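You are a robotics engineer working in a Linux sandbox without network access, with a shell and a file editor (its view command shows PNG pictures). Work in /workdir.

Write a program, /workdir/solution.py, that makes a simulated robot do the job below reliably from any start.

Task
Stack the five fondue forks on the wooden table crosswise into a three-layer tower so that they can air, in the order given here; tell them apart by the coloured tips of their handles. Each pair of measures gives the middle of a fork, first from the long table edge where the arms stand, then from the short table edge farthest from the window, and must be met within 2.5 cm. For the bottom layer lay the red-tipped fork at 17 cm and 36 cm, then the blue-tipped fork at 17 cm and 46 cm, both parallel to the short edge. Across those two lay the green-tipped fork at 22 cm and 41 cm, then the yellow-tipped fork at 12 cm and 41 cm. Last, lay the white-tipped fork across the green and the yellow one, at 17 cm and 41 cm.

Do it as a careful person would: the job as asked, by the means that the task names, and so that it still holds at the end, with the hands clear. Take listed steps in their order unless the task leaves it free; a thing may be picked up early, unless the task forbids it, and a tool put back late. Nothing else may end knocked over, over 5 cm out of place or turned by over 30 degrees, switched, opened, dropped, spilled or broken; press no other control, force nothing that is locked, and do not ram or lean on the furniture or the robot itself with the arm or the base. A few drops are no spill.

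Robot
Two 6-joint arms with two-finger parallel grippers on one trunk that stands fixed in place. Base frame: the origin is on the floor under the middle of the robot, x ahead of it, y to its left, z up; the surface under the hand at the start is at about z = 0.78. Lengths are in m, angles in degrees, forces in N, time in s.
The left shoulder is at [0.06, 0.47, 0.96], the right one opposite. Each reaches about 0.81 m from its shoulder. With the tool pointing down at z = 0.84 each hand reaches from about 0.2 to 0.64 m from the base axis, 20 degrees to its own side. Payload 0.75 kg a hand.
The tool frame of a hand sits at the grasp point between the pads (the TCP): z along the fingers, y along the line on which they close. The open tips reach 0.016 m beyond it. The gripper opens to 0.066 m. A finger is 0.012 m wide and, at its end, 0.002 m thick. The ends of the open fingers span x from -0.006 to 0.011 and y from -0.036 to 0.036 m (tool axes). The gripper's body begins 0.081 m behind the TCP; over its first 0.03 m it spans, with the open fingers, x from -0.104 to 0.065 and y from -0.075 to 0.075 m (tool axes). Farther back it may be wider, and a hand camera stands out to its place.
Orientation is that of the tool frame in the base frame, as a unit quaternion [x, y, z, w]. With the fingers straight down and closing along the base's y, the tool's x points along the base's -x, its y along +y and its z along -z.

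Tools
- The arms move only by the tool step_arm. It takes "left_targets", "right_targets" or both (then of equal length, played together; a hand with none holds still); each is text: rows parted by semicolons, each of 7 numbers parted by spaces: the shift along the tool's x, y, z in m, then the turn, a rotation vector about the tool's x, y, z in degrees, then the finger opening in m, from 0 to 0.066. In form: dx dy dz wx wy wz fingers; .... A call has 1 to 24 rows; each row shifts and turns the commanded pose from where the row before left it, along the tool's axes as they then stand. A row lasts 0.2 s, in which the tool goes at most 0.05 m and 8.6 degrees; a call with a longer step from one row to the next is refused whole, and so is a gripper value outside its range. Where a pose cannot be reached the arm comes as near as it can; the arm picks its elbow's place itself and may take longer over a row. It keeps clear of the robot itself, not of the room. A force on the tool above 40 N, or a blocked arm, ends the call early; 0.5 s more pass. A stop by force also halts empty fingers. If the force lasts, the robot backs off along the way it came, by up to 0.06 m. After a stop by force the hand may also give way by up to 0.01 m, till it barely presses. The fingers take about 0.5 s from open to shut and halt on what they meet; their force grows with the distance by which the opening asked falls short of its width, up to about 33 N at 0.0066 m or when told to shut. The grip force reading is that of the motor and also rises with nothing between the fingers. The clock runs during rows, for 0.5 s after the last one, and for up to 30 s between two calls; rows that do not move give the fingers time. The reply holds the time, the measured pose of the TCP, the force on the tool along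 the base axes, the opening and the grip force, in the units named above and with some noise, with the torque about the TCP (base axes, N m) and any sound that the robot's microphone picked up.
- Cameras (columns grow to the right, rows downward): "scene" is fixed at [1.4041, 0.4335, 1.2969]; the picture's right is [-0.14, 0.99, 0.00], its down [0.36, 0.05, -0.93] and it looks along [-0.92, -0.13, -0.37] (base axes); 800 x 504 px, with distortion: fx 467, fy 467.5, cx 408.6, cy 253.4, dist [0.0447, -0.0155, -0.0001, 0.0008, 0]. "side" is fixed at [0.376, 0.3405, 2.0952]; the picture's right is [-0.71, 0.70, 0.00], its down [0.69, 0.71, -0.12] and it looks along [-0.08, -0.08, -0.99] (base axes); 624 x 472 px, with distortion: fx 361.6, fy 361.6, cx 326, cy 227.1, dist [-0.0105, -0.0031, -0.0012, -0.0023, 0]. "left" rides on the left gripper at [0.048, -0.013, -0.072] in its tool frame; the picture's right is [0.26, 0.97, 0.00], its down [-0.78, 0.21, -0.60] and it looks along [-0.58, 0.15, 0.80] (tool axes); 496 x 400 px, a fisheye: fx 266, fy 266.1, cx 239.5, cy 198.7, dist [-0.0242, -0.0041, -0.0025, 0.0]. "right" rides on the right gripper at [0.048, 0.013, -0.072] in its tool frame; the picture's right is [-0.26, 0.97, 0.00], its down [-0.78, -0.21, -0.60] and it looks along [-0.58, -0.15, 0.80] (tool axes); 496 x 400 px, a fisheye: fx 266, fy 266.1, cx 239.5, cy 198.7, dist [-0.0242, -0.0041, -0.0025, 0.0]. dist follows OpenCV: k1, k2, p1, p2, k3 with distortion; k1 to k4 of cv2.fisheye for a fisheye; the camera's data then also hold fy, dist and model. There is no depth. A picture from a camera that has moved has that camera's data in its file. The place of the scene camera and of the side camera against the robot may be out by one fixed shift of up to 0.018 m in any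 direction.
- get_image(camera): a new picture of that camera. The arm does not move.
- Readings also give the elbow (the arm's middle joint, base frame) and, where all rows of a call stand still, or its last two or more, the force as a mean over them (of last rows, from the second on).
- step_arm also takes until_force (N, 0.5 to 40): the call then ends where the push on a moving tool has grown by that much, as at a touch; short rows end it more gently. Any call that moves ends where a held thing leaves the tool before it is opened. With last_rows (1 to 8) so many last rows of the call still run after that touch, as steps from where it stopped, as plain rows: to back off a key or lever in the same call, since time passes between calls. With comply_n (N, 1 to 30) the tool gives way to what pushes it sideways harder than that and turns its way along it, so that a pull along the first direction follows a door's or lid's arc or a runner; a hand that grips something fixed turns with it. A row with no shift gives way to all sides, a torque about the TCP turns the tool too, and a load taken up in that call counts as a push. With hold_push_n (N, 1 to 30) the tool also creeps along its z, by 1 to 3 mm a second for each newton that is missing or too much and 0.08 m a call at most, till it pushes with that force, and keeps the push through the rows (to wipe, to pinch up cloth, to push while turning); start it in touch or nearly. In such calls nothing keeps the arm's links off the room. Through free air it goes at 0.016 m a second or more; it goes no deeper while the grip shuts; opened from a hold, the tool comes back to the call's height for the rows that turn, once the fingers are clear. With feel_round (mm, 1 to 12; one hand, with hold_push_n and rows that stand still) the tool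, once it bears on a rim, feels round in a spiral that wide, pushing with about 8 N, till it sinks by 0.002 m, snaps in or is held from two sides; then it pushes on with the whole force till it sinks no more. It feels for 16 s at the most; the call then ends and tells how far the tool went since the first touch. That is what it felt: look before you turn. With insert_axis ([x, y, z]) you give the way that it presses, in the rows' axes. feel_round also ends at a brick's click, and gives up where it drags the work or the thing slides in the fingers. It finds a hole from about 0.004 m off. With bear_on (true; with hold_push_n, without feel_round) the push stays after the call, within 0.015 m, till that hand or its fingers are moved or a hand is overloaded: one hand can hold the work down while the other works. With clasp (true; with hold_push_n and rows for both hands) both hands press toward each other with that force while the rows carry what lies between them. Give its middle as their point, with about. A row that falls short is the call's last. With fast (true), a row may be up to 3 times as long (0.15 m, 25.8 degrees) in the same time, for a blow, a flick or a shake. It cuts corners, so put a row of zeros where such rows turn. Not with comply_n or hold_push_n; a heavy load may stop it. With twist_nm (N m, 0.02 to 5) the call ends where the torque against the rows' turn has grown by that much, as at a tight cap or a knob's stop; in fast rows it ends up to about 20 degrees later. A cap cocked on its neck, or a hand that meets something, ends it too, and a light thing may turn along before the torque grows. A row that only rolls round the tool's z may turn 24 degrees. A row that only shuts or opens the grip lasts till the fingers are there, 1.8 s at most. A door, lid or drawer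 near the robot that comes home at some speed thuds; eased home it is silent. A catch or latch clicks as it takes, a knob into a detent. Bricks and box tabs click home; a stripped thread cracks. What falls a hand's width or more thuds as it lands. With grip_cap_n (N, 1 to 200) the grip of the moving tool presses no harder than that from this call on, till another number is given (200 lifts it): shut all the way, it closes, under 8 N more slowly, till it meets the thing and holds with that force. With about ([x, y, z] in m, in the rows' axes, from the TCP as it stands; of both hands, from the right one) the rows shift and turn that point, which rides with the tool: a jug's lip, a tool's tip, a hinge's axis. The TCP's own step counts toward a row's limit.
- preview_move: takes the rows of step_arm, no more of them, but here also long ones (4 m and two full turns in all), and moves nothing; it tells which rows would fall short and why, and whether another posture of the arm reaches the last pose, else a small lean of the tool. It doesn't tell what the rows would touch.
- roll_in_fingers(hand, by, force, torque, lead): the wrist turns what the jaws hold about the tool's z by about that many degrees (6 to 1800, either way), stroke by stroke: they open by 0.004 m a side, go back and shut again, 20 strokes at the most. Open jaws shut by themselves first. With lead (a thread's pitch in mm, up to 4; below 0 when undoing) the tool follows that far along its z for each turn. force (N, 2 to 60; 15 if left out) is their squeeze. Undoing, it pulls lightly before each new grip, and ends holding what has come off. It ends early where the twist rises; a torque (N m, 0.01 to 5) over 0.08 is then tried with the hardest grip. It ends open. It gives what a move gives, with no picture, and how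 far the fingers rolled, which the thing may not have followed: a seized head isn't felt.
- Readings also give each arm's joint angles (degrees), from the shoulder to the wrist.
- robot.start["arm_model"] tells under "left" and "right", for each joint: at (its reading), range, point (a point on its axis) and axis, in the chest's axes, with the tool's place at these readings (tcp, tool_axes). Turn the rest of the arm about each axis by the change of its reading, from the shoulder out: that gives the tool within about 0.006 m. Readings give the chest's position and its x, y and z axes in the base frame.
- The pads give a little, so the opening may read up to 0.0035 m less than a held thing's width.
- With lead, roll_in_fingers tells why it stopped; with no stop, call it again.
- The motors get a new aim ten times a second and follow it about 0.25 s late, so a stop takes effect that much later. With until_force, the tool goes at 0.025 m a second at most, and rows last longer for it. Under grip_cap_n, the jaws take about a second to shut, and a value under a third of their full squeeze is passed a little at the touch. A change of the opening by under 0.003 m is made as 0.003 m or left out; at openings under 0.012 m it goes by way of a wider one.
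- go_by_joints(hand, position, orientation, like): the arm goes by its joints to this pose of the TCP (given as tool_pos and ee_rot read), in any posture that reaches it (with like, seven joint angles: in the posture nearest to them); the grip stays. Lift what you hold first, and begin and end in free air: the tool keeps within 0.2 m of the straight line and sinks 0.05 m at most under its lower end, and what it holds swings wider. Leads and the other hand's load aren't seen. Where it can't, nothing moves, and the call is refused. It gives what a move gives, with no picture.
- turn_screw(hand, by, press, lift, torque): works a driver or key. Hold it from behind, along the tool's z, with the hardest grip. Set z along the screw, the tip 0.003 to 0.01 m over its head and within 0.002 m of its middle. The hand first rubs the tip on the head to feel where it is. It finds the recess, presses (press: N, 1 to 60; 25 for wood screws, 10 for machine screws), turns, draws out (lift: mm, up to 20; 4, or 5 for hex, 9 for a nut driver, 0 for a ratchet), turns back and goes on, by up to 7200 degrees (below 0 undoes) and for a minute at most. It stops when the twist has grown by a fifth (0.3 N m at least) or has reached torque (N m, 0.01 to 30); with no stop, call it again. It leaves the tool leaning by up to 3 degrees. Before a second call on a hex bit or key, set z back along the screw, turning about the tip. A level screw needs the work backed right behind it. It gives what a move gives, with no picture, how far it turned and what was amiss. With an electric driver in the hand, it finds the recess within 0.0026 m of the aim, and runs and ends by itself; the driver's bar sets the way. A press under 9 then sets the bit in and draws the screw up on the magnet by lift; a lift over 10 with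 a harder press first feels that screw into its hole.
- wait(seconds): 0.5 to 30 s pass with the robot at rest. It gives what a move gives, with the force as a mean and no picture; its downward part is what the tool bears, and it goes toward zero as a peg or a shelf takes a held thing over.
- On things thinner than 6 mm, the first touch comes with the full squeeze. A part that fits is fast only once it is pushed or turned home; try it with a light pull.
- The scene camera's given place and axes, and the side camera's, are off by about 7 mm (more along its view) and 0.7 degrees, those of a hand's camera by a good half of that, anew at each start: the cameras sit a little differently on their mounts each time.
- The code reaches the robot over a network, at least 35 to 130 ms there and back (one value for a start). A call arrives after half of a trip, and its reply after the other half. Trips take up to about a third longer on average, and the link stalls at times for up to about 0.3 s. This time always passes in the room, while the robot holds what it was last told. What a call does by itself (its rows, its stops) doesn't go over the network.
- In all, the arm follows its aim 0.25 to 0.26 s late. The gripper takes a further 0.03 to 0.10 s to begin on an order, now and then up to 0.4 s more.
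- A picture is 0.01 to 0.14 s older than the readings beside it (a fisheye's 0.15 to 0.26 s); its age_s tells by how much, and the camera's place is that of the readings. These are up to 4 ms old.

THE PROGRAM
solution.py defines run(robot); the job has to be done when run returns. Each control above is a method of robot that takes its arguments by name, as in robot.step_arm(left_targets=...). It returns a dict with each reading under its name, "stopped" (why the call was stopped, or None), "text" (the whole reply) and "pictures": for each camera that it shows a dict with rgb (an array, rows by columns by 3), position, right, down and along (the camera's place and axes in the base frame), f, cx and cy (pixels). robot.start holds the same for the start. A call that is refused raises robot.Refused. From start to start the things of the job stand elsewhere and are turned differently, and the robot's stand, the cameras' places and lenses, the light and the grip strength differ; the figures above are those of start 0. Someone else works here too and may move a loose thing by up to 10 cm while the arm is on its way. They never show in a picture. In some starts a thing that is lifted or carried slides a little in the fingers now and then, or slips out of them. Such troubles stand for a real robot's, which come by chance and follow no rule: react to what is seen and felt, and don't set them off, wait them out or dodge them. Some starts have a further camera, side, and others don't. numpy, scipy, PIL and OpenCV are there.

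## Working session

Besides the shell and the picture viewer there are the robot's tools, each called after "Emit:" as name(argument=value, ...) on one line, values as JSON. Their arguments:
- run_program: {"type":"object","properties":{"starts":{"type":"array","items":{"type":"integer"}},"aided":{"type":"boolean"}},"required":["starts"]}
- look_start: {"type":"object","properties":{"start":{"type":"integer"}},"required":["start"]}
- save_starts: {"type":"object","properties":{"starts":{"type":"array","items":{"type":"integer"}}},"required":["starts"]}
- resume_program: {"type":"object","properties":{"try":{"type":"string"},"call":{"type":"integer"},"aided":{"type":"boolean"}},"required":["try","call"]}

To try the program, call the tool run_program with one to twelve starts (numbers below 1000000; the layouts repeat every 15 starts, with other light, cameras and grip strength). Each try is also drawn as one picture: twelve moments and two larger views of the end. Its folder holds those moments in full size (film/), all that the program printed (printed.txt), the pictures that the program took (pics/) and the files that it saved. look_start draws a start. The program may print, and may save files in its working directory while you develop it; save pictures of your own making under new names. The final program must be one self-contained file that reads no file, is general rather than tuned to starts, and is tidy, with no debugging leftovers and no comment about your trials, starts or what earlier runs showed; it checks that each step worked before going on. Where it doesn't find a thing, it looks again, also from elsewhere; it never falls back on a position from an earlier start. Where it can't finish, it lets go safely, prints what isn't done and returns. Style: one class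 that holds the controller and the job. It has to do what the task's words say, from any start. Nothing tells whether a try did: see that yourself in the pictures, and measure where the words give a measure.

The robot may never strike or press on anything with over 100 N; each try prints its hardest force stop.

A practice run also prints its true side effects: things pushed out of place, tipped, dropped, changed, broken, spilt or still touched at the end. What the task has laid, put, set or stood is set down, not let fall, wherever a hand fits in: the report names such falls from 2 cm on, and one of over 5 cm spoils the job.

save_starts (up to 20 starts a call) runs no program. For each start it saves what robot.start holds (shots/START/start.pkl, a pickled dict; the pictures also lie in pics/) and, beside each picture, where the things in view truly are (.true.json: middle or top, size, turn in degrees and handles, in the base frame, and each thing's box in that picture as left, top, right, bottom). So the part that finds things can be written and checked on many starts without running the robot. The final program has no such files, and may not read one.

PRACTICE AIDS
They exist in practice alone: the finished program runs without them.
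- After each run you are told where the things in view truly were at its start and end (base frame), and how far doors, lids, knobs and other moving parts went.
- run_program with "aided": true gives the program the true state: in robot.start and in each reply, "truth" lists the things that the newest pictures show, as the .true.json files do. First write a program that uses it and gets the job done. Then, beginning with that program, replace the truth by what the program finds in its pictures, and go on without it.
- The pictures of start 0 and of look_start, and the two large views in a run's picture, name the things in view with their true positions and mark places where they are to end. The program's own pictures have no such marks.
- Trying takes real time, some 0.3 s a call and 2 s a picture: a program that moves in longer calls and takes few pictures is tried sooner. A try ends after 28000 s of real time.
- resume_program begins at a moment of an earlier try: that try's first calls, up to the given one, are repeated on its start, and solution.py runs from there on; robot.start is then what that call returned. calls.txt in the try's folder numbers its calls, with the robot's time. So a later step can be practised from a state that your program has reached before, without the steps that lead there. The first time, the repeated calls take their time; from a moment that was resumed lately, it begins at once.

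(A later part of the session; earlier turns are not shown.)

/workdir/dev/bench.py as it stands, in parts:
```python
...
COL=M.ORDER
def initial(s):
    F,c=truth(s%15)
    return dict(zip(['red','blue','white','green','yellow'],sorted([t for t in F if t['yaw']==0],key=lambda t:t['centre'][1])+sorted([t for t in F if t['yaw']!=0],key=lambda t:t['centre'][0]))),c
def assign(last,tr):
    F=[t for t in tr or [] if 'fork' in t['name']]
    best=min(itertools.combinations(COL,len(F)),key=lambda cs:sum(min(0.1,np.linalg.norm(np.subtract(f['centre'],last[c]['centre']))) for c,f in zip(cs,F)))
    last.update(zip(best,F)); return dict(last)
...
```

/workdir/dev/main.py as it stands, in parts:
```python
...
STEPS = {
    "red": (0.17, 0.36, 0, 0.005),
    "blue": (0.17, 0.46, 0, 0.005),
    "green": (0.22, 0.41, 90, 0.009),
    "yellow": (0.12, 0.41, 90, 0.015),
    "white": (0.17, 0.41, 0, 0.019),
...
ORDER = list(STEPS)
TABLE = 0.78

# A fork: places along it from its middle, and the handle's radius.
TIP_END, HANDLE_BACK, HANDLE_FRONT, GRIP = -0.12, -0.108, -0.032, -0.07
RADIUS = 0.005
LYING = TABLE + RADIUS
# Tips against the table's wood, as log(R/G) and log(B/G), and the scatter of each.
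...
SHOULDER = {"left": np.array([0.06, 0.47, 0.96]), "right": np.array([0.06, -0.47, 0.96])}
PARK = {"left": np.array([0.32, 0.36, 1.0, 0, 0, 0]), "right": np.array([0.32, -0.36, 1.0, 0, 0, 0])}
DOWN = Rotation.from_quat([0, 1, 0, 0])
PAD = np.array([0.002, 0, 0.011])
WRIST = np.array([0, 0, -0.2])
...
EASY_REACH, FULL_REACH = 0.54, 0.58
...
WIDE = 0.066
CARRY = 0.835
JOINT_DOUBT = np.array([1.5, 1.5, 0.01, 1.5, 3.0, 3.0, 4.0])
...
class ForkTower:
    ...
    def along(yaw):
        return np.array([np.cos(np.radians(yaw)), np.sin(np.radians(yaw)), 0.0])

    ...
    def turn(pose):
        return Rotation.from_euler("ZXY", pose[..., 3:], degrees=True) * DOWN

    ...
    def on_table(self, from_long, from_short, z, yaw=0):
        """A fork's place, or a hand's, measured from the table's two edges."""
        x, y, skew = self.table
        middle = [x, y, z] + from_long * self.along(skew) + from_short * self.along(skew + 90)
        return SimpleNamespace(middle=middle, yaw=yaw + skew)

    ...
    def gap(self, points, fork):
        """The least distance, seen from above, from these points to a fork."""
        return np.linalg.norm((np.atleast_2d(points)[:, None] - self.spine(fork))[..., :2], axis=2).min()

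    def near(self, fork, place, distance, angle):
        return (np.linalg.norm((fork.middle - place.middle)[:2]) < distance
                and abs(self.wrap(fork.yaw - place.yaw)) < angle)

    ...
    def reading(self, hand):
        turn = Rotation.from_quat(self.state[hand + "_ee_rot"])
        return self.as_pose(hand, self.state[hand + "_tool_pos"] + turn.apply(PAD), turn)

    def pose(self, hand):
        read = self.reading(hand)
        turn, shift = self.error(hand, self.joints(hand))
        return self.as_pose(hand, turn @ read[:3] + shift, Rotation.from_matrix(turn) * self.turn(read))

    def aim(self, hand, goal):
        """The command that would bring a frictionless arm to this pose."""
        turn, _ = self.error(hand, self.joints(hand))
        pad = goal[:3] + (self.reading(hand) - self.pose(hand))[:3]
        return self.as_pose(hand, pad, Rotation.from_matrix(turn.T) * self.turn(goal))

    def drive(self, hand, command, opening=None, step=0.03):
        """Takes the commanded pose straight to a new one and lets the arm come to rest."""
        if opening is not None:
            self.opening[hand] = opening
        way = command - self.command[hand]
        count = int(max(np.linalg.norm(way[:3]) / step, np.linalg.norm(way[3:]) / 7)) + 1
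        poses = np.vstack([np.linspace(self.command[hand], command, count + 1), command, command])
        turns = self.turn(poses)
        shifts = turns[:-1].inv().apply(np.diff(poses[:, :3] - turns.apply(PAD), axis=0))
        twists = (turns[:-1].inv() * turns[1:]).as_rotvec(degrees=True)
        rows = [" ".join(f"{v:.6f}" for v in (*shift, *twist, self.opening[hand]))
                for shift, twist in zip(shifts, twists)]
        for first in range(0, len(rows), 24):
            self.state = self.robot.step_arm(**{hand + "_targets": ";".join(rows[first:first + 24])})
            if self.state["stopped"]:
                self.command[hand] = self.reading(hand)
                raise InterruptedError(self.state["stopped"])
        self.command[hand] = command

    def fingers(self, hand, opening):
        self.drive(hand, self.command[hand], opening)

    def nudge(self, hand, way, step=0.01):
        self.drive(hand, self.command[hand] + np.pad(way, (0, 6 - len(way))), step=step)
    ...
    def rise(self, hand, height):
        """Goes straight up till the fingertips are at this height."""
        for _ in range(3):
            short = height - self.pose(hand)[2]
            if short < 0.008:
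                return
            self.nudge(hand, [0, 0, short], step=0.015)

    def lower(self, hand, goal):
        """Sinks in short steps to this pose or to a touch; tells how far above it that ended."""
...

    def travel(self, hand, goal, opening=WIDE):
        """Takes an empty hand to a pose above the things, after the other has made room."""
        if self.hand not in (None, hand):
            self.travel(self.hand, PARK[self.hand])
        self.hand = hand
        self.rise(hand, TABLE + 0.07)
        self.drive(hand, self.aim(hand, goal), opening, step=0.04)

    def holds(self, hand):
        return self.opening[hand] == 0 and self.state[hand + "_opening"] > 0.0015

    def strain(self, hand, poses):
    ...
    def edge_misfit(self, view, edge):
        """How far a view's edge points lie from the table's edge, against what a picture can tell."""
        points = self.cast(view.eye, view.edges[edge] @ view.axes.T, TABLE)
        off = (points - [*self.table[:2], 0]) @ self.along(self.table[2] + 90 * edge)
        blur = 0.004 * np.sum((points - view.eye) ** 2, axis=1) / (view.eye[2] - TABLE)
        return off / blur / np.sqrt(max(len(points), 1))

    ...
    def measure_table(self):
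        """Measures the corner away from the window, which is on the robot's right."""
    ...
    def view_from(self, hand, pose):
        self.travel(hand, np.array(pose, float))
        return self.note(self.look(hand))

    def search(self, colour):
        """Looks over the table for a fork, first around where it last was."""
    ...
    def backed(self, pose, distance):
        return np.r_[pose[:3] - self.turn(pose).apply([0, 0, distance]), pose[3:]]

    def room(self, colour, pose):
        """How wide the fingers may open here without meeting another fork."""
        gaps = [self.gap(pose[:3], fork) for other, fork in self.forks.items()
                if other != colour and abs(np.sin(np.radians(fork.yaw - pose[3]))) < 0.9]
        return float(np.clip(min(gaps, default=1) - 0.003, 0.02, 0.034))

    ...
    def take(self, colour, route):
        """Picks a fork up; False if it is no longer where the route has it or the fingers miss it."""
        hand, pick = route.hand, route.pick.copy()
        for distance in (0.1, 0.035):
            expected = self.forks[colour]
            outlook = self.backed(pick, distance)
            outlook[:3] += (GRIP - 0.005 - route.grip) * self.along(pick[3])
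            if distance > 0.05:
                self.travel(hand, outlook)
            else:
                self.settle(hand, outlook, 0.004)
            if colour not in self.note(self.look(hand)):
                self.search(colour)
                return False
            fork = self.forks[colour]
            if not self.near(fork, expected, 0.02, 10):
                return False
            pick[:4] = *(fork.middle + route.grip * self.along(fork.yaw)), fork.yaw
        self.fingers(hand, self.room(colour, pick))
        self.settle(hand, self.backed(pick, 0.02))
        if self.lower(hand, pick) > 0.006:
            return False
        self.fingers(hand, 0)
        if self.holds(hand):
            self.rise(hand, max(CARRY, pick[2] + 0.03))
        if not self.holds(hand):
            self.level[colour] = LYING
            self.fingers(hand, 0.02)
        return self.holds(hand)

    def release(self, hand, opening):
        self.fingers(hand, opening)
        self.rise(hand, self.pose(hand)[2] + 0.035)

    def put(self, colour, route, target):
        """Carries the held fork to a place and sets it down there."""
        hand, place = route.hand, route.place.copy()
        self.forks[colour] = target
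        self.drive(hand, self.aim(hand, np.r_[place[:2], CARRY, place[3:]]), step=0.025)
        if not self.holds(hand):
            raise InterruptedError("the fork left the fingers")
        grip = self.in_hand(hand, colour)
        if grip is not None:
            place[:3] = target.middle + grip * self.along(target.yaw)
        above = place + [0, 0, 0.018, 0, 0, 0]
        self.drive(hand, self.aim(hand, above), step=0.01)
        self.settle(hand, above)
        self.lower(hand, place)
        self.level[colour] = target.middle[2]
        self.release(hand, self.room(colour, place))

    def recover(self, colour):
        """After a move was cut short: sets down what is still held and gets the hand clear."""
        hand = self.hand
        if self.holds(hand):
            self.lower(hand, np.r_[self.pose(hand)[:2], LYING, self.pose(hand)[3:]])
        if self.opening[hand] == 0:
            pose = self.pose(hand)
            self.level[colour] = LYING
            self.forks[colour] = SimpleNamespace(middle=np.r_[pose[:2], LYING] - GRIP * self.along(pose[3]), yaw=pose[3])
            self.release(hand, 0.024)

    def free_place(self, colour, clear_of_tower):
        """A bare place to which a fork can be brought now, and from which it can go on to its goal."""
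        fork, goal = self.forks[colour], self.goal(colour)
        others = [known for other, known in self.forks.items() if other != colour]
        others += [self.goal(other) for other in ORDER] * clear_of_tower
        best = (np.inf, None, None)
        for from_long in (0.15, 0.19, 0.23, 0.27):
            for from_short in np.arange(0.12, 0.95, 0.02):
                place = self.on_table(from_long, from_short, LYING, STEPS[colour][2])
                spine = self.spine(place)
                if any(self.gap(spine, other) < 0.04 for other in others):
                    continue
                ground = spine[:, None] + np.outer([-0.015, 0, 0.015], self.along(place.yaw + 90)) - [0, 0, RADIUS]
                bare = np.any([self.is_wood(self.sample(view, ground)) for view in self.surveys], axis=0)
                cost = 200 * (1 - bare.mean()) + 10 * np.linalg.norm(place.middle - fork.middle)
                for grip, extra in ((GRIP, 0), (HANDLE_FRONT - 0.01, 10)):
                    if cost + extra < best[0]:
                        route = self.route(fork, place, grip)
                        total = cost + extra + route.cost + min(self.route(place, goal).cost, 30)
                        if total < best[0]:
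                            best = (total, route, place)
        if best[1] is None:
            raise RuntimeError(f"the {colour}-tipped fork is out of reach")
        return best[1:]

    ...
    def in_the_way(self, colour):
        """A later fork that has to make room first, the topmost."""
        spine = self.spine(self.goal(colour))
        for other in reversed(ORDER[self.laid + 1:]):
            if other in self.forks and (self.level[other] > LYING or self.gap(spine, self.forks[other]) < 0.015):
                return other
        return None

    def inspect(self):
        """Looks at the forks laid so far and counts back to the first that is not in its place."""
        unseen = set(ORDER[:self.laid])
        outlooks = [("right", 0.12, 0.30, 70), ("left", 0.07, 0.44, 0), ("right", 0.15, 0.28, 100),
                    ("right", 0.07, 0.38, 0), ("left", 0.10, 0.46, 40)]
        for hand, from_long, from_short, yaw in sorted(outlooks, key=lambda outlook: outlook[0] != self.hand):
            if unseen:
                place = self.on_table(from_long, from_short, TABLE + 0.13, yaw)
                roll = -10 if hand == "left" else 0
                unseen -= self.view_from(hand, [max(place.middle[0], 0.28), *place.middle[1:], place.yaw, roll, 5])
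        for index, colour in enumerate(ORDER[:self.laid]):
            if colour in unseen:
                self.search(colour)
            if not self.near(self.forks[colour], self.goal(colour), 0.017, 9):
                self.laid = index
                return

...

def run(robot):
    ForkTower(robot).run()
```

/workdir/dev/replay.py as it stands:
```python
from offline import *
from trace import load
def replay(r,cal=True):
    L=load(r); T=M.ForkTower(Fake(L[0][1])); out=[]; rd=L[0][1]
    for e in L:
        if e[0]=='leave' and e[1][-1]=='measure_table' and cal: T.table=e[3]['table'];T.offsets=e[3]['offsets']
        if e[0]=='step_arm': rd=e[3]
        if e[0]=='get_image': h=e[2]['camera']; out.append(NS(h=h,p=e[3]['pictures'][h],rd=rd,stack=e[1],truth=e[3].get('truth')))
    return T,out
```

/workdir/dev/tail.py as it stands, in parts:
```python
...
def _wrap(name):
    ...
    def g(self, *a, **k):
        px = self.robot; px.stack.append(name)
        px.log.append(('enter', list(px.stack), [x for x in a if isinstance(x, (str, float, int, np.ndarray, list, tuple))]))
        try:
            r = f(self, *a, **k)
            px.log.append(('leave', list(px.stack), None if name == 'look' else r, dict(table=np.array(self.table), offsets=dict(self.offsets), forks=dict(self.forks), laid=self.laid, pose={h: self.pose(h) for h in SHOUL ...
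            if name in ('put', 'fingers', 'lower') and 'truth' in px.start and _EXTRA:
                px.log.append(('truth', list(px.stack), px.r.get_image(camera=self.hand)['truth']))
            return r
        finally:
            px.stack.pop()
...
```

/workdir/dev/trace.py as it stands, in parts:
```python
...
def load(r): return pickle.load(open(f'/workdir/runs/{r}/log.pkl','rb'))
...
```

View /workdir/v/o.png

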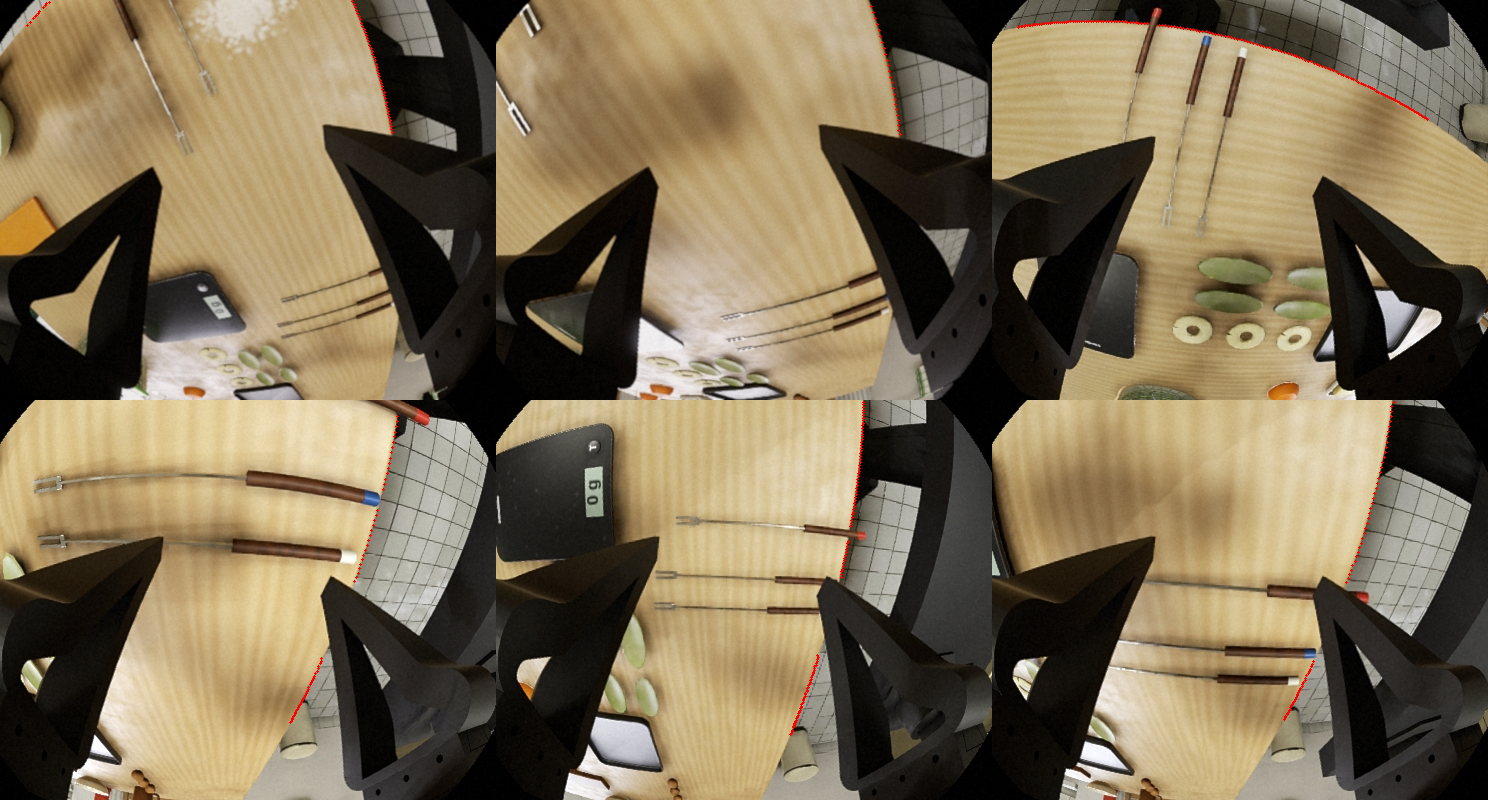

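```bash
cd /workdir/dev; python - <<'E'
s=open('main.py').read()
def rep(a,b):
    global s
    assert s.count(a)==1,(a,s.count(a)); s=s.replace(a,b)
rep("TABLE = 0.78\n","TABLE = 0.78\nROUNDING = 0.003  # seen from above the table, its rounded edges lie this far in\n")
rep("CARRY = 0.835","CARRY = 0.84")
rep('''        off = (points - [*self.table[:2], 0]) @ self.along(self.table[2] + 90 * edge)
''','''        off = (points - [*self.table[:2], 0]) @ self.along(self.table[2] + 90 * edge) - ROUNDING
''')
rep('''                raise InterruptedError(self.state["stopped"])
        self.command[hand] = command
''','''                raise InterruptedError(self.state["stopped"])
            if "out of reach" in self.state["text"]:
                self.state = self.robot.wait(seconds=0.5)
                self.command[hand] = self.reading(hand)
                return
        self.command[hand] = command
''')
rep('''        self.rise(hand, TABLE + 0.07)
        self.drive(hand, self.aim(hand, goal), opening, step=0.04)
''','''        self.rise(hand, TABLE + 0.07)
        arm = goal[:3] + self.turn(goal).apply(WRIST - PAD) - SHOULDER[hand]
        spare = np.sqrt((FULL_REACH - 0.005) ** 2 - arm[2] ** 2) / np.hypot(*arm[:2])
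        goal = goal + np.pad(arm[:2] * min(spare - 1, 0), (0, 4))
        self.drive(hand, self.aim(hand, goal), WIDE, step=0.04)
''')
rep('''    def travel(self, hand, goal, opening=WIDE):
        """Takes an empty hand to a pose above the things, after the other has made room."""''','''    def travel(self, hand, goal):
        """Takes an empty hand to a pose above the things, or as near as it reaches, once the other has made room."""''')
rep('''        self.drive(hand, self.aim(hand, np.r_[place[:2], CARRY, place[3:]]), step=0.025)
''','''        across = self.aim(hand, place)
        across[2] = self.command[hand][2]
        self.drive(hand, across, step=0.025)
''')
rep('''            pick[:4] = *(fork.middle + route.grip * self.along(fork.yaw)), fork.yaw
''','''            pick[:4] = *(fork.middle + route.grip * self.along(fork.yaw)), fork.yaw
        self.level[colour] = LYING
''')
rep('''        if self.lower(hand, pick) > 0.006:
            return False
        self.fingers(hand, 0)
        if self.holds(hand):
            self.rise(hand, max(CARRY, pick[2] + 0.03))
        if not self.holds(hand):
            self.level[colour] = LYING
            self.fingers(hand, 0.02)
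''','''        if self.lower(hand, np.r_[pick[:2], LYING, pick[3:]]) > 0.016:
            return False
        self.fingers(hand, 0)
        if self.holds(hand):
            self.rise(hand, CARRY)
        if not self.holds(hand):
            self.fingers(hand, 0.02)
''')
rep('''            self.level[colour] = LYING
            self.forks[colour] = SimpleNamespace(middle=np.r_[pose[:2], LYING] - GRIP''','''            self.forks[colour] = SimpleNamespace(middle=np.r_[pose[:2], LYING] - GRIP''')
rep('''    def room(self, colour, pose):''','''    def grips(self, colour):
        """The places on a fork's handle that are clearest of the other forks, the usual one first."""
        fork = self.forks[colour]
        gaps = {grip: min([0.018] + [self.gap(fork.middle + grip * self.along(fork.yaw), known)
                                     for other, known in self.forks.items() if other != colour])
                for grip in GRIPS}
        return [grip for grip in GRIPS if gaps[grip] == max(gaps.values())]

    def room(self, colour, pose):''')
rep('''TIP_END, HANDLE_BACK, HANDLE_FRONT, GRIP = -0.12, -0.108, -0.032, -0.07
''','''TIP_END, HANDLE_BACK, HANDLE_FRONT, GRIP = -0.12, -0.108, -0.032, -0.07
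GRIPS = (GRIP, -0.055, -0.085, -0.042, -0.097)
''')
rep('''                for grip, extra in ((GRIP, 0), (HANDLE_FRONT - 0.01, 10)):
                    if cost + extra < best[0]:
                        route = self.route(fork, place, grip)
                        total = cost + extra + route.cost + min(self.route(place, goal).cost, 30)
''','''                for order, grip in enumerate(grips):
                    if cost + 4 * order < best[0]:
                        route = self.route(fork, place, grip)
                        total = cost + 4 * order + route.cost + min(self.route(place, goal).cost, 30)
''')
rep('''        fork, goal = self.forks[colour], self.goal(colour)
        others''','''        fork, goal, grips = self.forks[colour], self.goal(colour), self.grips(colour)
        others''')
a=s.index('    def inspect(self)'); b=s.index('def run(robot)')
s=s[:a]+'''    def in_place(self, colour, seen):
        """Whether a laid fork is at its goal; it is looked at from near if the overview left a doubt."""
        goal = self.goal(colour)
        if colour in seen and self.near(self.forks[colour], goal, 0.012, 5):
            return True
        route = self.route(goal, goal)
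        if colour not in self.view_from(route.hand, self.backed(route.place, 0.1)):
            self.search(colour)
        return self.near(self.forks[colour], goal, 0.017, 9)

    def inspect(self):
        """Looks at the forks laid so far and counts back to the first that is not in its place."""
        if self.laid:
            from_long, from_short, height, yaw, *lean = OVERVIEW[self.hand]
            place = self.on_table(from_long, from_short, TABLE + height, yaw)
            seen = self.view_from(self.hand, [*place.middle, place.yaw, *lean])
            self.laid = next((index for index in range(self.laid) if not self.in_place(ORDER[index], seen)), self.laid)

    def advance(self):
        """Does one move towards the tower: lays the next fork, hands it over or clears its way."""
        for colour in ORDER:
            if colour not in self.forks:
                self.search(colour)
        due = ORDER[self.laid]
        colour = self.in_the_way(due) or due
        target = self.goal(colour)
        route = self.route(self.forks[colour], target, self.grips(colour)[0])
        final = colour == due and route.cost < 15
        if not final:
            route, target = self.free_place(colour, clear_of_tower=colour != due)
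        try:
            if not self.take(colour, route):
                return
            self.put(colour, route, target)
            self.laid += final
        except InterruptedError as stop:
            print(f"Stopped with the {colour}-tipped fork: {stop}")
            self.recover(colour)
        self.inspect()

    def withdraw(self):
        """Sets down whatever is still held and takes the hand away from the table."""
        try:
            self.let_go()
            self.travel(self.hand, PARK[self.hand])
        except (InterruptedError, self.robot.Refused) as reason:
            print(f"The hand could not be parked ({reason}).")

    def run(self):
        try:
            self.measure_table()
            for _ in range(30):
                self.advance()
                if self.laid == len(ORDER):
                    print("The tower stands.")
                    break
            else:
                raise RuntimeError("too many moves failed")
        except (RuntimeError, InterruptedError, self.robot.Refused) as reason:
            print(f"Not done ({reason}); not laid: {', '.join(ORDER[self.laid:])}.")
        self.withdraw()


'''+s[b:]
a=s.index('    def recover(self'); b=s.index('    def free_place')
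s=s[:a]+'''    def let_go(self):
        """Sets down what the hand still holds, where it is, and opens the fingers."""
        hand = self.hand
        if self.holds(hand):
            self.lower(hand, np.r_[self.pose(hand)[:2], LYING, self.pose(hand)[3:]])
        if self.opening[hand] == 0:
            self.release(hand, 0.024)

    def recover(self, colour):
        """After a move was cut short, a fork that was in the fingers is expected under them."""
        if self.opening[self.hand] == 0:
            x, y, _, yaw, *_ = self.pose(self.hand)
            self.forks[colour] = SimpleNamespace(middle=[x, y, LYING] - GRIP * self.along(yaw), yaw=yaw)
        self.let_go()

'''+s[b:]
rep('''DOWN = Rotation''','''# Where each hand sees all tips of the tower: from the two edges, height, yaw, roll and pitch.
OVERVIEW = {"left": (0.10, 0.40, 0.16, 90, 0, 30), "right": (0.08, 0.34, 0.14, 90, 10, 0)}
DOWN = Rotation''')
rep("if other in self.forks and (self.level[other] > LYING or self.gap(spine, self.forks[other]) < 0.015):","if self.level[other] > LYING or self.gap(spine, self.forks[other]) < 0.015:")
open('main.py','w').write(s)
t=open('tail.py').read()
t=t.replace("if name in ('put', 'fingers', 'lower') and","if name in ('put', 'fingers', 'take', 'in_hand', 'settle') and px.stack[1:2] != ['survey'] and not (name == 'settle' and 'take' in px.stack) and")
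open('tail.py','w').write(t)
E
cat main.py tail.py > ../solution.py; python -c "import ast;ast.parse(open('../solution.py').read())"
```

```text
(no output)
```

Emit:
run_program(starts=[0,3,9], aided=true)

```text
start 0: the program ran to its end; ended at 281 s after 220 calls; force stops 0; side effects: none; picture: runs/006_start0/film.png
truly, at the start (base frame, m): fondue fork middle [0.386, 0.159, 0.785], turned 0.0 degrees; table edge top [0.39, 0.4, 0.78], turned 0.0 degrees; fondue fork middle [0.352, 0.209, 0.785], turned 0.0 degrees; fondue fork middle [0.435, -0.252, 0.785], turned 90.0 degrees; fondue fork middle [0.553, -0.308, 0.785], turned 90.0 degrees; fondue fork middle [0.363, 0.373, 0.785], turned 0.0 degrees; kitchen scale tare button middle [0.574, 0.045, 0.799], slid to -0.0 (shut 0.0, open 0.002); chicory leaf middle [0.546, 0.316, 0.785], turned -89.0 degrees; flake roller crank middle [0.684, -0.39, 0.882], turned to -0.0 degrees (shut 0.0, open 360.0); chicory leaf middle [0.6, 0.318, 0.785], turned -91.0 degrees; kitchen scale middle [0.66, 0.1, 0.789], turned -90.0 degrees; chicory leaf middle [0.541, 0.443, 0.785], turned -90.0 degrees; apple ring middle [0.672, 0.276, 0.784], turned -97.0 degrees
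truly, at the end (base frame, m): fondue fork middle [0.42, -0.095, 0.785], turned 1.0 degrees; table edge top [0.39, 0.4, 0.78], turned 0.0 degrees; fondue fork middle [0.421, 0.008, 0.785], turned 0.0 degrees; fondue fork middle [0.473, -0.038, 0.789], turned 90.0 degrees; fondue fork middle [0.371, -0.04, 0.795], turned 89.0 degrees; fondue fork middle [0.422, -0.049, 0.796], turned 0.0 degrees; chicory leaf middle [0.546, 0.316, 0.785], turned -89.0 degrees; chicory leaf middle [0.541, 0.443, 0.785], turned -90.0 degrees; chicory leaf middle [0.6, 0.318, 0.785], turned -91.0 degrees; chicory leaf middle [0.602, 0.442, 0.785], turned -91.0 degrees; flake roller crank middle [0.684, -0.39, 0.882], turned to -0.0 degrees (shut 0.0, open 360.0); apple ring middle [0.672, 0.365, 0.784], turned -96.0 degrees; apple ring middle [0.672, 0.276, 0.784], turned -97.0 degrees; apple ring middle [0.673, 0.454, 0.784], turned -114.0 degrees
truly, parts that move: kitchen scale tare button slides from 0 (shut) to 2 (open) mm: -0 at the start, -0 to -0 on the way, -0 at the end; flake roller crank turns from 0 (shut) to 360 (open) degrees: -0 at the start, -0 to -0 on the way, -0 at the end
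The tower stands.

start 3: the program ran to its end; ended at 354 s after 292 calls; force stops 0; side effects: none; picture: runs/006_start3/film.png
truly, at the start (base frame, m): fondue fork middle [0.381, 0.12, 0.785], turned 0.0 degrees; table edge top [0.39, 0.35, 0.78], turned 0.0 degrees; fondue fork middle [0.389, 0.207, 0.785], turned 0.0 degrees; fondue fork middle [0.475, -0.334, 0.785], turned 90.0 degrees; fondue fork middle [0.531, -0.353, 0.785], turned 90.0 degrees; fondue fork middle [0.354, 0.257, 0.785], turned 0.0 degrees; kitchen scale tare button middle [0.574, -0.005, 0.799], slid to -0.0 (shut 0.0, open 0.002); chicory leaf middle [0.546, 0.266, 0.785], turned -89.0 degrees; chicory leaf middle [0.6, 0.268, 0.785], turned -91.0 degrees; kitchen scale middle [0.66, 0.05, 0.789], turned -90.0 degrees; chicory leaf middle [0.541, 0.393, 0.785], turned -90.0 degrees; apple ring middle [0.672, 0.226, 0.784], turned -97.0 degrees; flake roller crank middle [0.684, -0.44, 0.882], turned to -0.0 degrees (shut 0.0, open 360.0); chicory leaf middle [0.602, 0.392, 0.785], turned -91.0 degrees; apple ring middle [0.672, 0.315, 0.784], turned -96.0 degrees
truly, at the end (base frame, m): fondue fork middle [0.424, -0.146, 0.785], turned 0.0 degrees; table edge top [0.39, 0.35, 0.78], turned 0.0 degrees; fondue fork middle [0.425, -0.044, 0.785], turned 0.0 degrees; fondue fork middle [0.47, -0.089, 0.789], turned 89.0 degrees; fondue fork middle [0.37, -0.093, 0.795], turned 89.0 degrees; fondue fork middle [0.423, -0.093, 0.796], turned 1.0 degrees; chicory leaf middle [0.541, 0.393, 0.785], turned -90.0 degrees; chicory leaf middle [0.546, 0.266, 0.785], turned -89.0 degrees; chicory leaf middle [0.602, 0.392, 0.785], turned -91.0 degrees; chicory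 leaf middle [0.6, 0.268, 0.785], turned -91.0 degrees; flake roller crank middle [0.684, -0.44, 0.882], turned to -0.0 degrees (shut 0.0, open 360.0); apple ring middle [0.672, 0.315, 0.784], turned -96.0 degrees; apple ring middle [0.673, 0.404, 0.784], turned -114.0 degrees; apple ring middle [0.672, 0.226, 0.784], turned -97.0 degrees; small baking sheet middle [0.64, 0.58, 0.789], turned 90.0 degrees
truly, parts that move: kitchen scale tare button slides from 0 (shut) to 2 (open) mm: -0 at the start, -0 to -0 on the way, -0 at the end; flake roller crank turns from 0 (shut) to 360 (open) degrees: -0 at the start, -0 to -0 on the way, -0 at the end
The tower stands.

start 9: the program ran to its end; ended at 331 s after 244 calls; force stops 0; side effects: none; picture: runs/006_start9/film.png
truly, at the start (base frame, m): fondue fork middle [0.405, 0.191, 0.785], turned 0.0 degrees; table edge top [0.44, 0.45, 0.78], turned 0.0 degrees; fondue fork middle [0.433, 0.262, 0.785], turned 0.0 degrees; fondue fork middle [0.495, -0.27, 0.785], turned 90.0 degrees; fondue fork middle [0.55, -0.216, 0.785], turned 90.0 degrees; fondue fork middle [0.438, 0.308, 0.785], turned 0.0 degrees; kitchen scale tare button middle [0.624, 0.095, 0.799], slid to -0.0 (shut 0.0, open 0.002); chicory leaf middle [0.596, 0.366, 0.785], turned -89.0 degrees; kitchen scale middle [0.71, 0.15, 0.789], turned -90.0 degrees
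truly, at the end (base frame, m): fondue fork middle [0.476, -0.04, 0.785], turned 0.0 degrees; table edge top [0.44, 0.45, 0.78], turned 0.0 degrees; fondue fork middle [0.476, 0.062, 0.785], turned 0.0 degrees; fondue fork middle [0.52, 0.01, 0.789], turned 90.0 degrees; fondue fork middle [0.421, 0.011, 0.795], turned 90.0 degrees; fondue fork middle [0.476, 0.011, 0.796], turned -1.0 degrees; chicory leaf middle [0.596, 0.366, 0.785], turned -89.0 degrees; chicory leaf middle [0.591, 0.493, 0.785], turned -90.0 degrees; chicory leaf middle [0.65, 0.368, 0.785], turned -91.0 degrees; chicory leaf middle [0.652, 0.492, 0.785], turned -91.0 degrees; flake roller crank middle [0.734, -0.34, 0.882], turned to -0.0 degrees (shut 0.0, open 360.0)
truly, parts that move: kitchen scale tare button slides from 0 (shut) to 2 (open) mm: -0 at the start, -0 to -0 on the way, -0 at the end; flake roller crank turns from 0 (shut) to 360 (open) degrees: -0 at the start, -0 to -0 on the way, -0 at the end
The tower stands.
```

View /workdir/runs/006_start3/film.png

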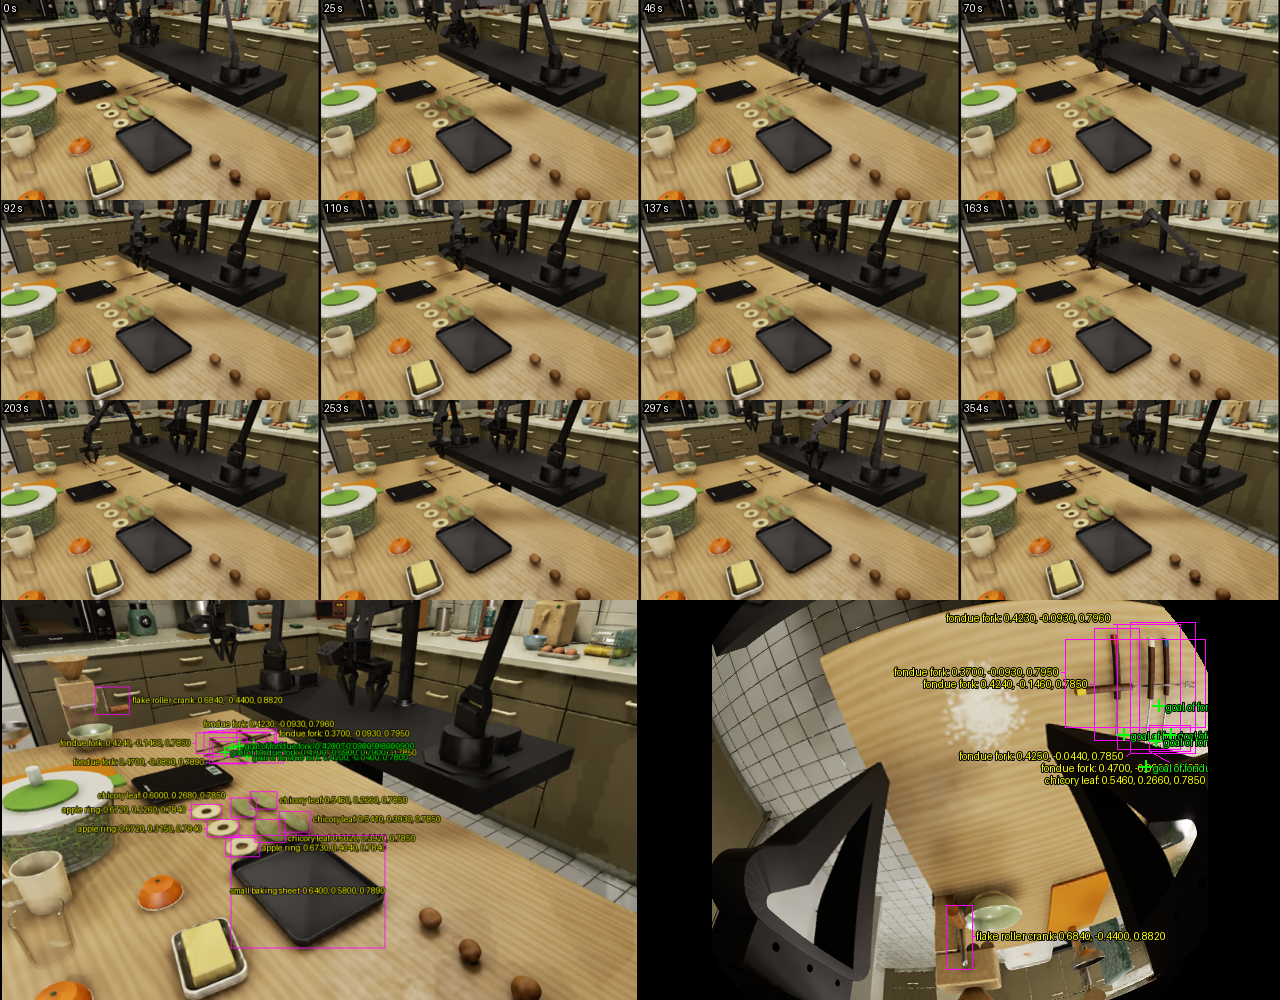

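```bash
cd /workdir/dev; cp main.py main_v2.py; cat > score.py <<'E'
# summary of debug runs: events and final errors
from bench import *
import glob
np.set_printoptions(precision=1,suppress=True,linewidth=200)
for d in sorted(sum((glob.glob(f'/workdir/runs/{a}*') for a in sys.argv[1:]),[])):
    run=os.path.basename(d); L=load(run); last,c=initial(int(run.split('start')[1])); ev=[]; t=0; fmax=0; oor=0
    for e in L[1:]:
        if e[0] in('step_arm','wait'):
            t=e[3]['time_s']; h=list(e[2])[0].split('_')[0]
            if e[3]['stopped']: ev.append('STOP@%.0f'%t)
            if 'out of reach' in e[3]['text']: ev.append('OOR@%.0f:%s'%(t,e[1][-2]))
            if h in('left','right') and 'travel' not in e[1] and e[3][h+'_ft_force'][2]>fmax: fmax=e[3][h+'_ft_force'][2]
        if e[0]=='truth': assign(last,e[2])
        if e[0]=='get_image': assign(last,e[3].get('truth'))
        if e[0]=='enter' and e[1][-1] in('search','free_place'): ev.append(e[1][-1][:4]+':'+e[2][0][0])
        if e[0]=='leave':
            n=e[1][-1]
            if n=='take': ev.append('T' if e[2] else 'miss@%.0f'%t)
            if n=='in_hand': ev.append('None' if e[2] is None else '%.0f'%(e[2]*1000))
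            if n=='inspect': ev.append('L%d |'%e[3]['laid'])
            if n=='measure_table': tb=e[3]['table']
    G={k:c+v[:2] for k,v in M.STEPS.items()}
    print(run,'table',((tb[:2]-c)*1000).round(0),tb[2].round(1),'Fz',fmax,'err',*[((last[k]['centre'][:2]-G[k])*1000).round().astype(int) for k in COL]); print('    ',*ev)
E
python score.py 006; python trace.py 006_start3 30 400 0 | cut -c1-220
```

```text
006_start0 table [-5. -2.] -0.2 Fz 38.3 err [ 0 -5] [ 1 -2] [3 2] [1 0] [ 2 -9]
     T None L1 | T -66 L2 | T None L3 | T -70 L4 | T -70 L5 |
006_start3 table [ 3. -2.] 0.1 Fz 26.1 err [ 4 -6] [ 5 -4] [0 1] [ 0 -3] [ 3 -3]
     free:r T None L0 | T None L1 | T -69 L2 | T None L3 | T -69 L4 | sear:w miss@284 sear:w miss@294 sear:w miss@305 T -66 OOR@349:travel L5 |
006_start9 table [-3.  0.] -0.3 Fz 16.1 err [6 0] [6 2] [0 0] [1 1] [6 1]
     sear:y T None L1 | T -66 L2 | T None L3 | T -70 L4 | sear:w miss@279 T None L5 |
    pic 9 l [0.343 0.015 0.8694 80 -1.5 0.7] {'blue': '0.390 0.207 0', 'white': '0.356 0.257 1'}
    pic 9 l [0.343 0.015 0.8694 80 -1.5 0.7] {'red': '0.379 0.119 -0'}
    pic 9 l [0.343 0.015 0.8694 80 -1.5 0.7] {}
    pic 9 l [0.343 0.015 0.8694 80 -1.5 0.7] {'green': '0.480 -0.335 90', 'yellow': '0.536 -0.356 91'}
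    pic 9 l [0.343 0.015 0.8694 80 -1.5 0.7] {'yellow': '0.536 -0.354 91'}
    pic 9 l [0.343 0.015 0.8694 80 -1.5 0.7] {'red': '0.380 0.127 0'}
    pic 9 l [0.343 0.015 0.8694 80 -1.5 0.7] {'blue': '0.389 0.206 0', 'white': '0.356 0.255 -1'}
    pic 9 l [0.343 0.015 0.8694 80 -1.5 0.7] {'blue': '0.389 0.207 0', 'red': '0.378 0.121 0'}
    pic 9 l [0.343 0.015 0.8694 80 -1.5 0.7] {'green': '0.478 -0.336 90', 'yellow': '0.534 -0.354 91'}
table [ 0.253 -0.502  0.117] {'left': array([-0.1,  0.2, -0. , -0.3,  0.2,  0.1,  3.6]), 'right': array([-1.3, -0.3,  0. ,  0.1,  3.5, -0.6,  4.3])} {'blue': '0.389 0.207 0', 'white': '0.356 0.255 -1', 'red': '0.378 0.12
32 free_place ['red']
    -> left -0.07 0.0 [0.308 0.120 0.7850 0 0.0 0.0] [0.332 -0.002 0.7850 0 -2.0 0.0]
32 take ['red']
    pic 10 l [0.303 0.120 0.8774 0 1.2 0.3] {'blue': '0.388 0.208 1', 'red': '0.379 0.121 0', 'white': '0.354 0.258 0'}
    pic 11 l [0.305 0.121 0.8171 -0 0.4 0.1] {'blue': '0.388 0.208 0', 'red': '0.380 0.121 0', 'white': '0.353 0.258 0'}
     take -> True
62 put ['red']
     in_hand -> None
82 inspect []
    laid 0
82 take ['red']
    pic 13 r [0.330 -0.010 0.8897 0 -1.4 1.3] {'red': '0.401 -0.002 1'}
    pic 14 r [0.325 -0.005 0.8126 1 -0.4 0.4] {'red': '0.401 -0.001 1'}
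     take -> True
111 put ['red']
     in_hand -> None
128 inspect []
    pic 16 r [0.331 -0.162 0.9124 90 10.9 1.1] {'red': '0.424 -0.143 -0'}
    laid 1
133 take ['blue']
    pic 17 l [0.307 0.210 0.8885 0 -0.4 -2.0] {'blue': '0.389 0.207 0', 'white': '0.353 0.258 0'}
    pic 18 l [0.313 0.207 0.8185 -0 0.2 -1.9] {'blue': '0.388 0.208 0', 'white': '0.353 0.258 0'}
     take -> True
157 put ['blue']
     in_hand -> -0.06899225758123714
179 inspect []
    pic 20 l [0.356 -0.100 0.9201 89 1.9 28.1] {'blue': '0.425 -0.045 1', 'red': '0.423 -0.145 0'}
    laid 2
185 take ['green']
    pic 21 r [0.477 -0.413 0.8863 89 -0.6 -0.5] {'green': '0.480 -0.336 90', 'yellow': '0.536 -0.355 90'}
    pic 22 r [0.481 -0.411 0.8198 90 -0.1 0.3] {'green': '0.479 -0.336 90', 'yellow': '0.536 -0.355 90'}
     take -> True
210 put ['green']
     in_hand -> None
226 inspect []
    pic 24 r [0.332 -0.157 0.9122 90 11.2 1.6] {'blue': '0.426 -0.039 1', 'green': '0.476 -0.087 89', 'red': '0.424 -0.143 0'}
    laid 3
229 take ['yellow']
    pic 25 r [0.535 -0.430 0.8824 90 -1.7 -1.9] {'yellow': '0.535 -0.356 90'}
    pic 26 r [0.536 -0.430 0.8190 90 -0.2 0.2] {'yellow': '0.535 -0.355 90'}
     take -> True
250 put ['yellow']
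     in_hand -> -0.06933063849234467
265 inspect []
    pic 28 r [0.332 -0.161 0.9054 91 11.4 1.8] {'blue': '0.426 -0.039 1', 'green': '0.476 -0.087 89', 'red': '0.424 -0.142 0', 'yellow': '0.374 -0.092 90'}
    laid 4
268 take ['white']
    pic 29 l [0.275 0.259 0.8916 0 -1.0 -4.5] {'white': '0.353 0.258 0'}
    pic 30 l [0.276 0.259 0.8188 0 0.2 -3.8] {}
280 take>search ['white']
    pic 31 l [0.358 0.204 0.9821 -0 0.6 14.6] {'blue': '0.425 -0.043 0', 'white': '0.355 0.257 0'}
     take -> False
284 take ['white']
    pic 32 l [0.276 0.258 0.8850 0 -1.0 -3.3] {'white': '0.354 0.258 0'}
    pic 33 l [0.275 0.258 0.8176 0 0.5 -4.0] {}
290 take>search ['white']
    pic 34 l [0.360 0.203 0.9856 -0 0.7 14.6] {'blue': '0.426 -0.043 0', 'white': '0.356 0.257 0'}
     take -> False
294 take ['white']
    pic 35 l [0.275 0.255 0.8841 0 -0.9 -3.3] {'white': '0.353 0.258 0'}
    pic 36 l [0.276 0.258 0.8188 0 0.0 -4.4] {}
300 take>search ['white']
    pic 37 l [0.358 0.203 0.9839 -0 0.9 14.7] {'blue': '0.425 -0.043 0', 'white': '0.355 0.257 0'}
     take -> False
305 take ['white']
    pic 38 l [0.276 0.255 0.8868 0 -0.7 -3.4] {'white': '0.354 0.258 0'}
    pic 39 l [0.275 0.256 0.8188 -0 -0.1 -4.0] {'white': '0.352 0.258 0'}
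     take -> True
327 put ['white']
     in_hand -> -0.06574758369114675
346 inspect []
    pic 41 l [0.352 -0.092 0.9020 36 -11.7 9.2] {'blue': '0.424 -0.044 1', 'red': '0.422 -0.145 0', 'yellow': '0.371 -0.092 89', 'white': '0.423 -0.092 1', 'green': '0.473 -0.089 88'}
    laid 5
```

```bash
cd /workdir/dev; python show.py 0063:30 0063:12 0063:15 0063:23 0069:11 0069:12 | sed 's/, dtype=float32//g; s/array//g'; python trace.py 006_start0 30 400 2 | grep -v "^    pic\|truth" | awk '{print}' | grep -B7 -A4 -E ", (2[2-9]|3[0-9])\.[0-9]\] 0" | cut -c1-170 | head -70
```

```text
0063:30 ['advance', 'take'] [ 0.276  0.259  0.819  0.2    0.169 -3.802]
    [[0.246, 0.258], [0.32, 0.258]] 74 ('white', 0.1, ([-0.12,  0.32,  0.36]), ([0.2]), ([0.19])) ('yellow', 1.9, ([ 0.01,  0.13, -0.46]), ([0.12]), ([0.16]))
    [[0.238, 0.156], [0.238, 0.251]] 95 ('yellow', 1.7, ([ 0.02,  0.01, -0.96]), ([0.16]), ([0.16])) ('white', 0.1, ([-0.12,  0.32,  0.36]), ([0.18]), ([0.17]))
0063:12 ['advance', 'put', 'in_hand'] [ 0.333 -0.     0.854 -0.025 -2.024  0.003]
    [[0.281, 0.005], [0.376, 0.006]] 95 ('red', 1.0, ([-0.03,  0.09,  0.1 ]), ([0.99]), ([0.78])) ('blue', 9.0, ([nan, nan, nan]), ([nan]), ([0.39]))
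    [[0.281, 0.206], [0.355, 0.207]] 74 ('blue', 0.2, ([-0.34,  0.69, -0.8 ]), ([0.22]), ([0.22])) ('yellow', 2.1, ([-0.03,  0.21, -0.5 ]), ([0.24]), ([0.26]))
0063:15 ['advance', 'put', 'in_hand'] [ 0.349 -0.144  0.853 -0.355 -1.013  0.34 ]
0063:23 ['advance', 'put', 'in_hand'] [ 0.471 -0.162  0.858 91.04   1.575 -0.425]
    [[0.392, -0.144], [0.298, -0.144]] 94 ('yellow', 2.2, ([-0.06,  0.21,  0.01]), ([0.2]), ([0.22])) ('red', 0.8, ([-0.02,  0.02,  0.03]), ([0.91]), ([0.27]))
0069:11 ['advance', 'search'] [ 0.344 -0.069  0.985  0.731 -1.192 15.136]
    [[0.366, 0.187], [0.278, 0.187]] 88 ('yellow', 1.8, ([ 0.01,  0.06, -0.34]), ([0.22]), ([0.2])) ('red', 0.3, ([-0.09,  0.23, -0.38]), ([0.64]), ([0.24]))
    [[0.321, 0.256], [0.393, 0.256]] 72 ('blue', 0.5, ([-0.28,  0.63, -0.72]), ([0.21]), ([0.21])) ('yellow', 1.9, ([ 0.01,  0.09, -0.36]), ([0.22]), ([0.23]))
0069:12 ['advance', 'search'] [  0.394   0.132   0.983 -69.901   0.035  15.298]
    [[0.273, 0.183], [0.363, 0.184]] 90 ('red', 0.6, ([-0.04,  0.12, -1.03]), ([0.55]), ([0.19])) ('yellow', 1.9, ([-0.01,  0.08, -0.16]), ([0.21]), ([0.2]))
    [[0.317, 0.253], [0.39, 0.253]] 73 ('blue', 9.0, ([nan, nan, nan]), ([0.19]), ([0.19])) ('yellow', 1.7, ([ 0.05, -0.  , -0.55]), ([0.21]), ([0.23]))
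    [[0.614, 0.32], [0.615, 0.378]] 58 ('yellow', 9.0, ([ 0.04, -0.06, -0.17]), ([0.07]), ([0.07])) ('yellow', 9.0, ([-0.  ,  0.17, -0.16]), ([0.06]), ([0.08]))
    [[0.614, 0.431], [0.618, 0.488]] 58 ('yellow', 9.0, ([ 0.02, -0.01, -0.09]), ([0.05]), ([0.07])) ('blue', 9.0, ([nan, nan, nan]), ([0.05]), ([0.08]))
    [[0.561, 0.428], [0.556, 0.484]] 56 ('yellow', 9.0, ([ 0.01, -0.01, -0.07]), ([0.05]), ([0.07])) ('blue', 9.0, ([nan, nan, nan]), ([0.07]), ([0.07]))
    [[0.567, 0.305], [0.561, 0.375]] 70 ('yellow', 1.6, ([ 0.02, -0.05, -0.05]), ([0.06]), ([0.09])) ('yellow', 9.0, ([-0.  ,  0.14, -0.1 ]), ([0.06]), ([0.08]))
       travel l [0.286 0.377 0.8896 1 -0.5 -2.7] lag [ 1. -7.  3.] F [1.3, -1.7, 8.1] 0.0659
       settle l [0.285 0.374 0.8216 1 0.0 -2.3] lag [ 2. -7.  5.] F [3.1, 0.9, 7.8] 0.0659
       fingers l [0.284 0.374 0.8212 1 0.0 -2.3] lag [ 2. -7.  4.] F [3.1, -0.5, 7.5] 0.0339
       settle l [0.286 0.373 0.8055 -0 0.0 -1.9] lag [ 0. -7.  5.] F [0.9, -1.6, 7.3] 0.0339
       lower l [0.288 0.374 0.7937 -0 0.1 -1.6] lag [-0. -7.  5.] F [-0.6, -1.6, 6.4] 0.0339
       lower l [0.289 0.373 0.7893 -0 -0.0 -1.9] lag [ 1. -8.  5.] F [3.9, -2.2, 7.6] 0.0339
       lower l [0.289 0.373 0.7869 -0 -0.0 -1.8] lag [ 1. -7.  6.] F [2.1, -2.7, 7.0] 0.0339
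       lower l [0.289 0.374 0.7856 -0 -0.0 -1.9] lag [ 1. -7.  8.] F [-0.4, -1.2, 23.3] 0.0339
       lower l [0.289 0.374 0.7855 -0 -0.0 -2.1] lag [ 1. -7. 11.] F [-2.8, -0.8, 38.3] 0.0339
       lower l [0.289 0.374 0.7856 -0 -0.0 -2.1] lag [ 1. -7.  4.] F [4.3, -2.4, 3.5] 0.0335
       fingers l [0.288 0.376 0.7854 -0 0.2 -1.8] lag [ 0. -5.  4.] F [5.2, 0.2, 5.8] 0.0097
       rise l [0.281 0.377 0.8306 -0 0.6 -0.1] lag [-7. -4. -6.] F [-0.5, 0.5, -13.0] 0.0097
       rise l [0.281 0.377 0.8408 -0 0.6 -0.2] lag [-7. -4. -5.] F [-2.2, -0.5, -12.1] 0.0097
```

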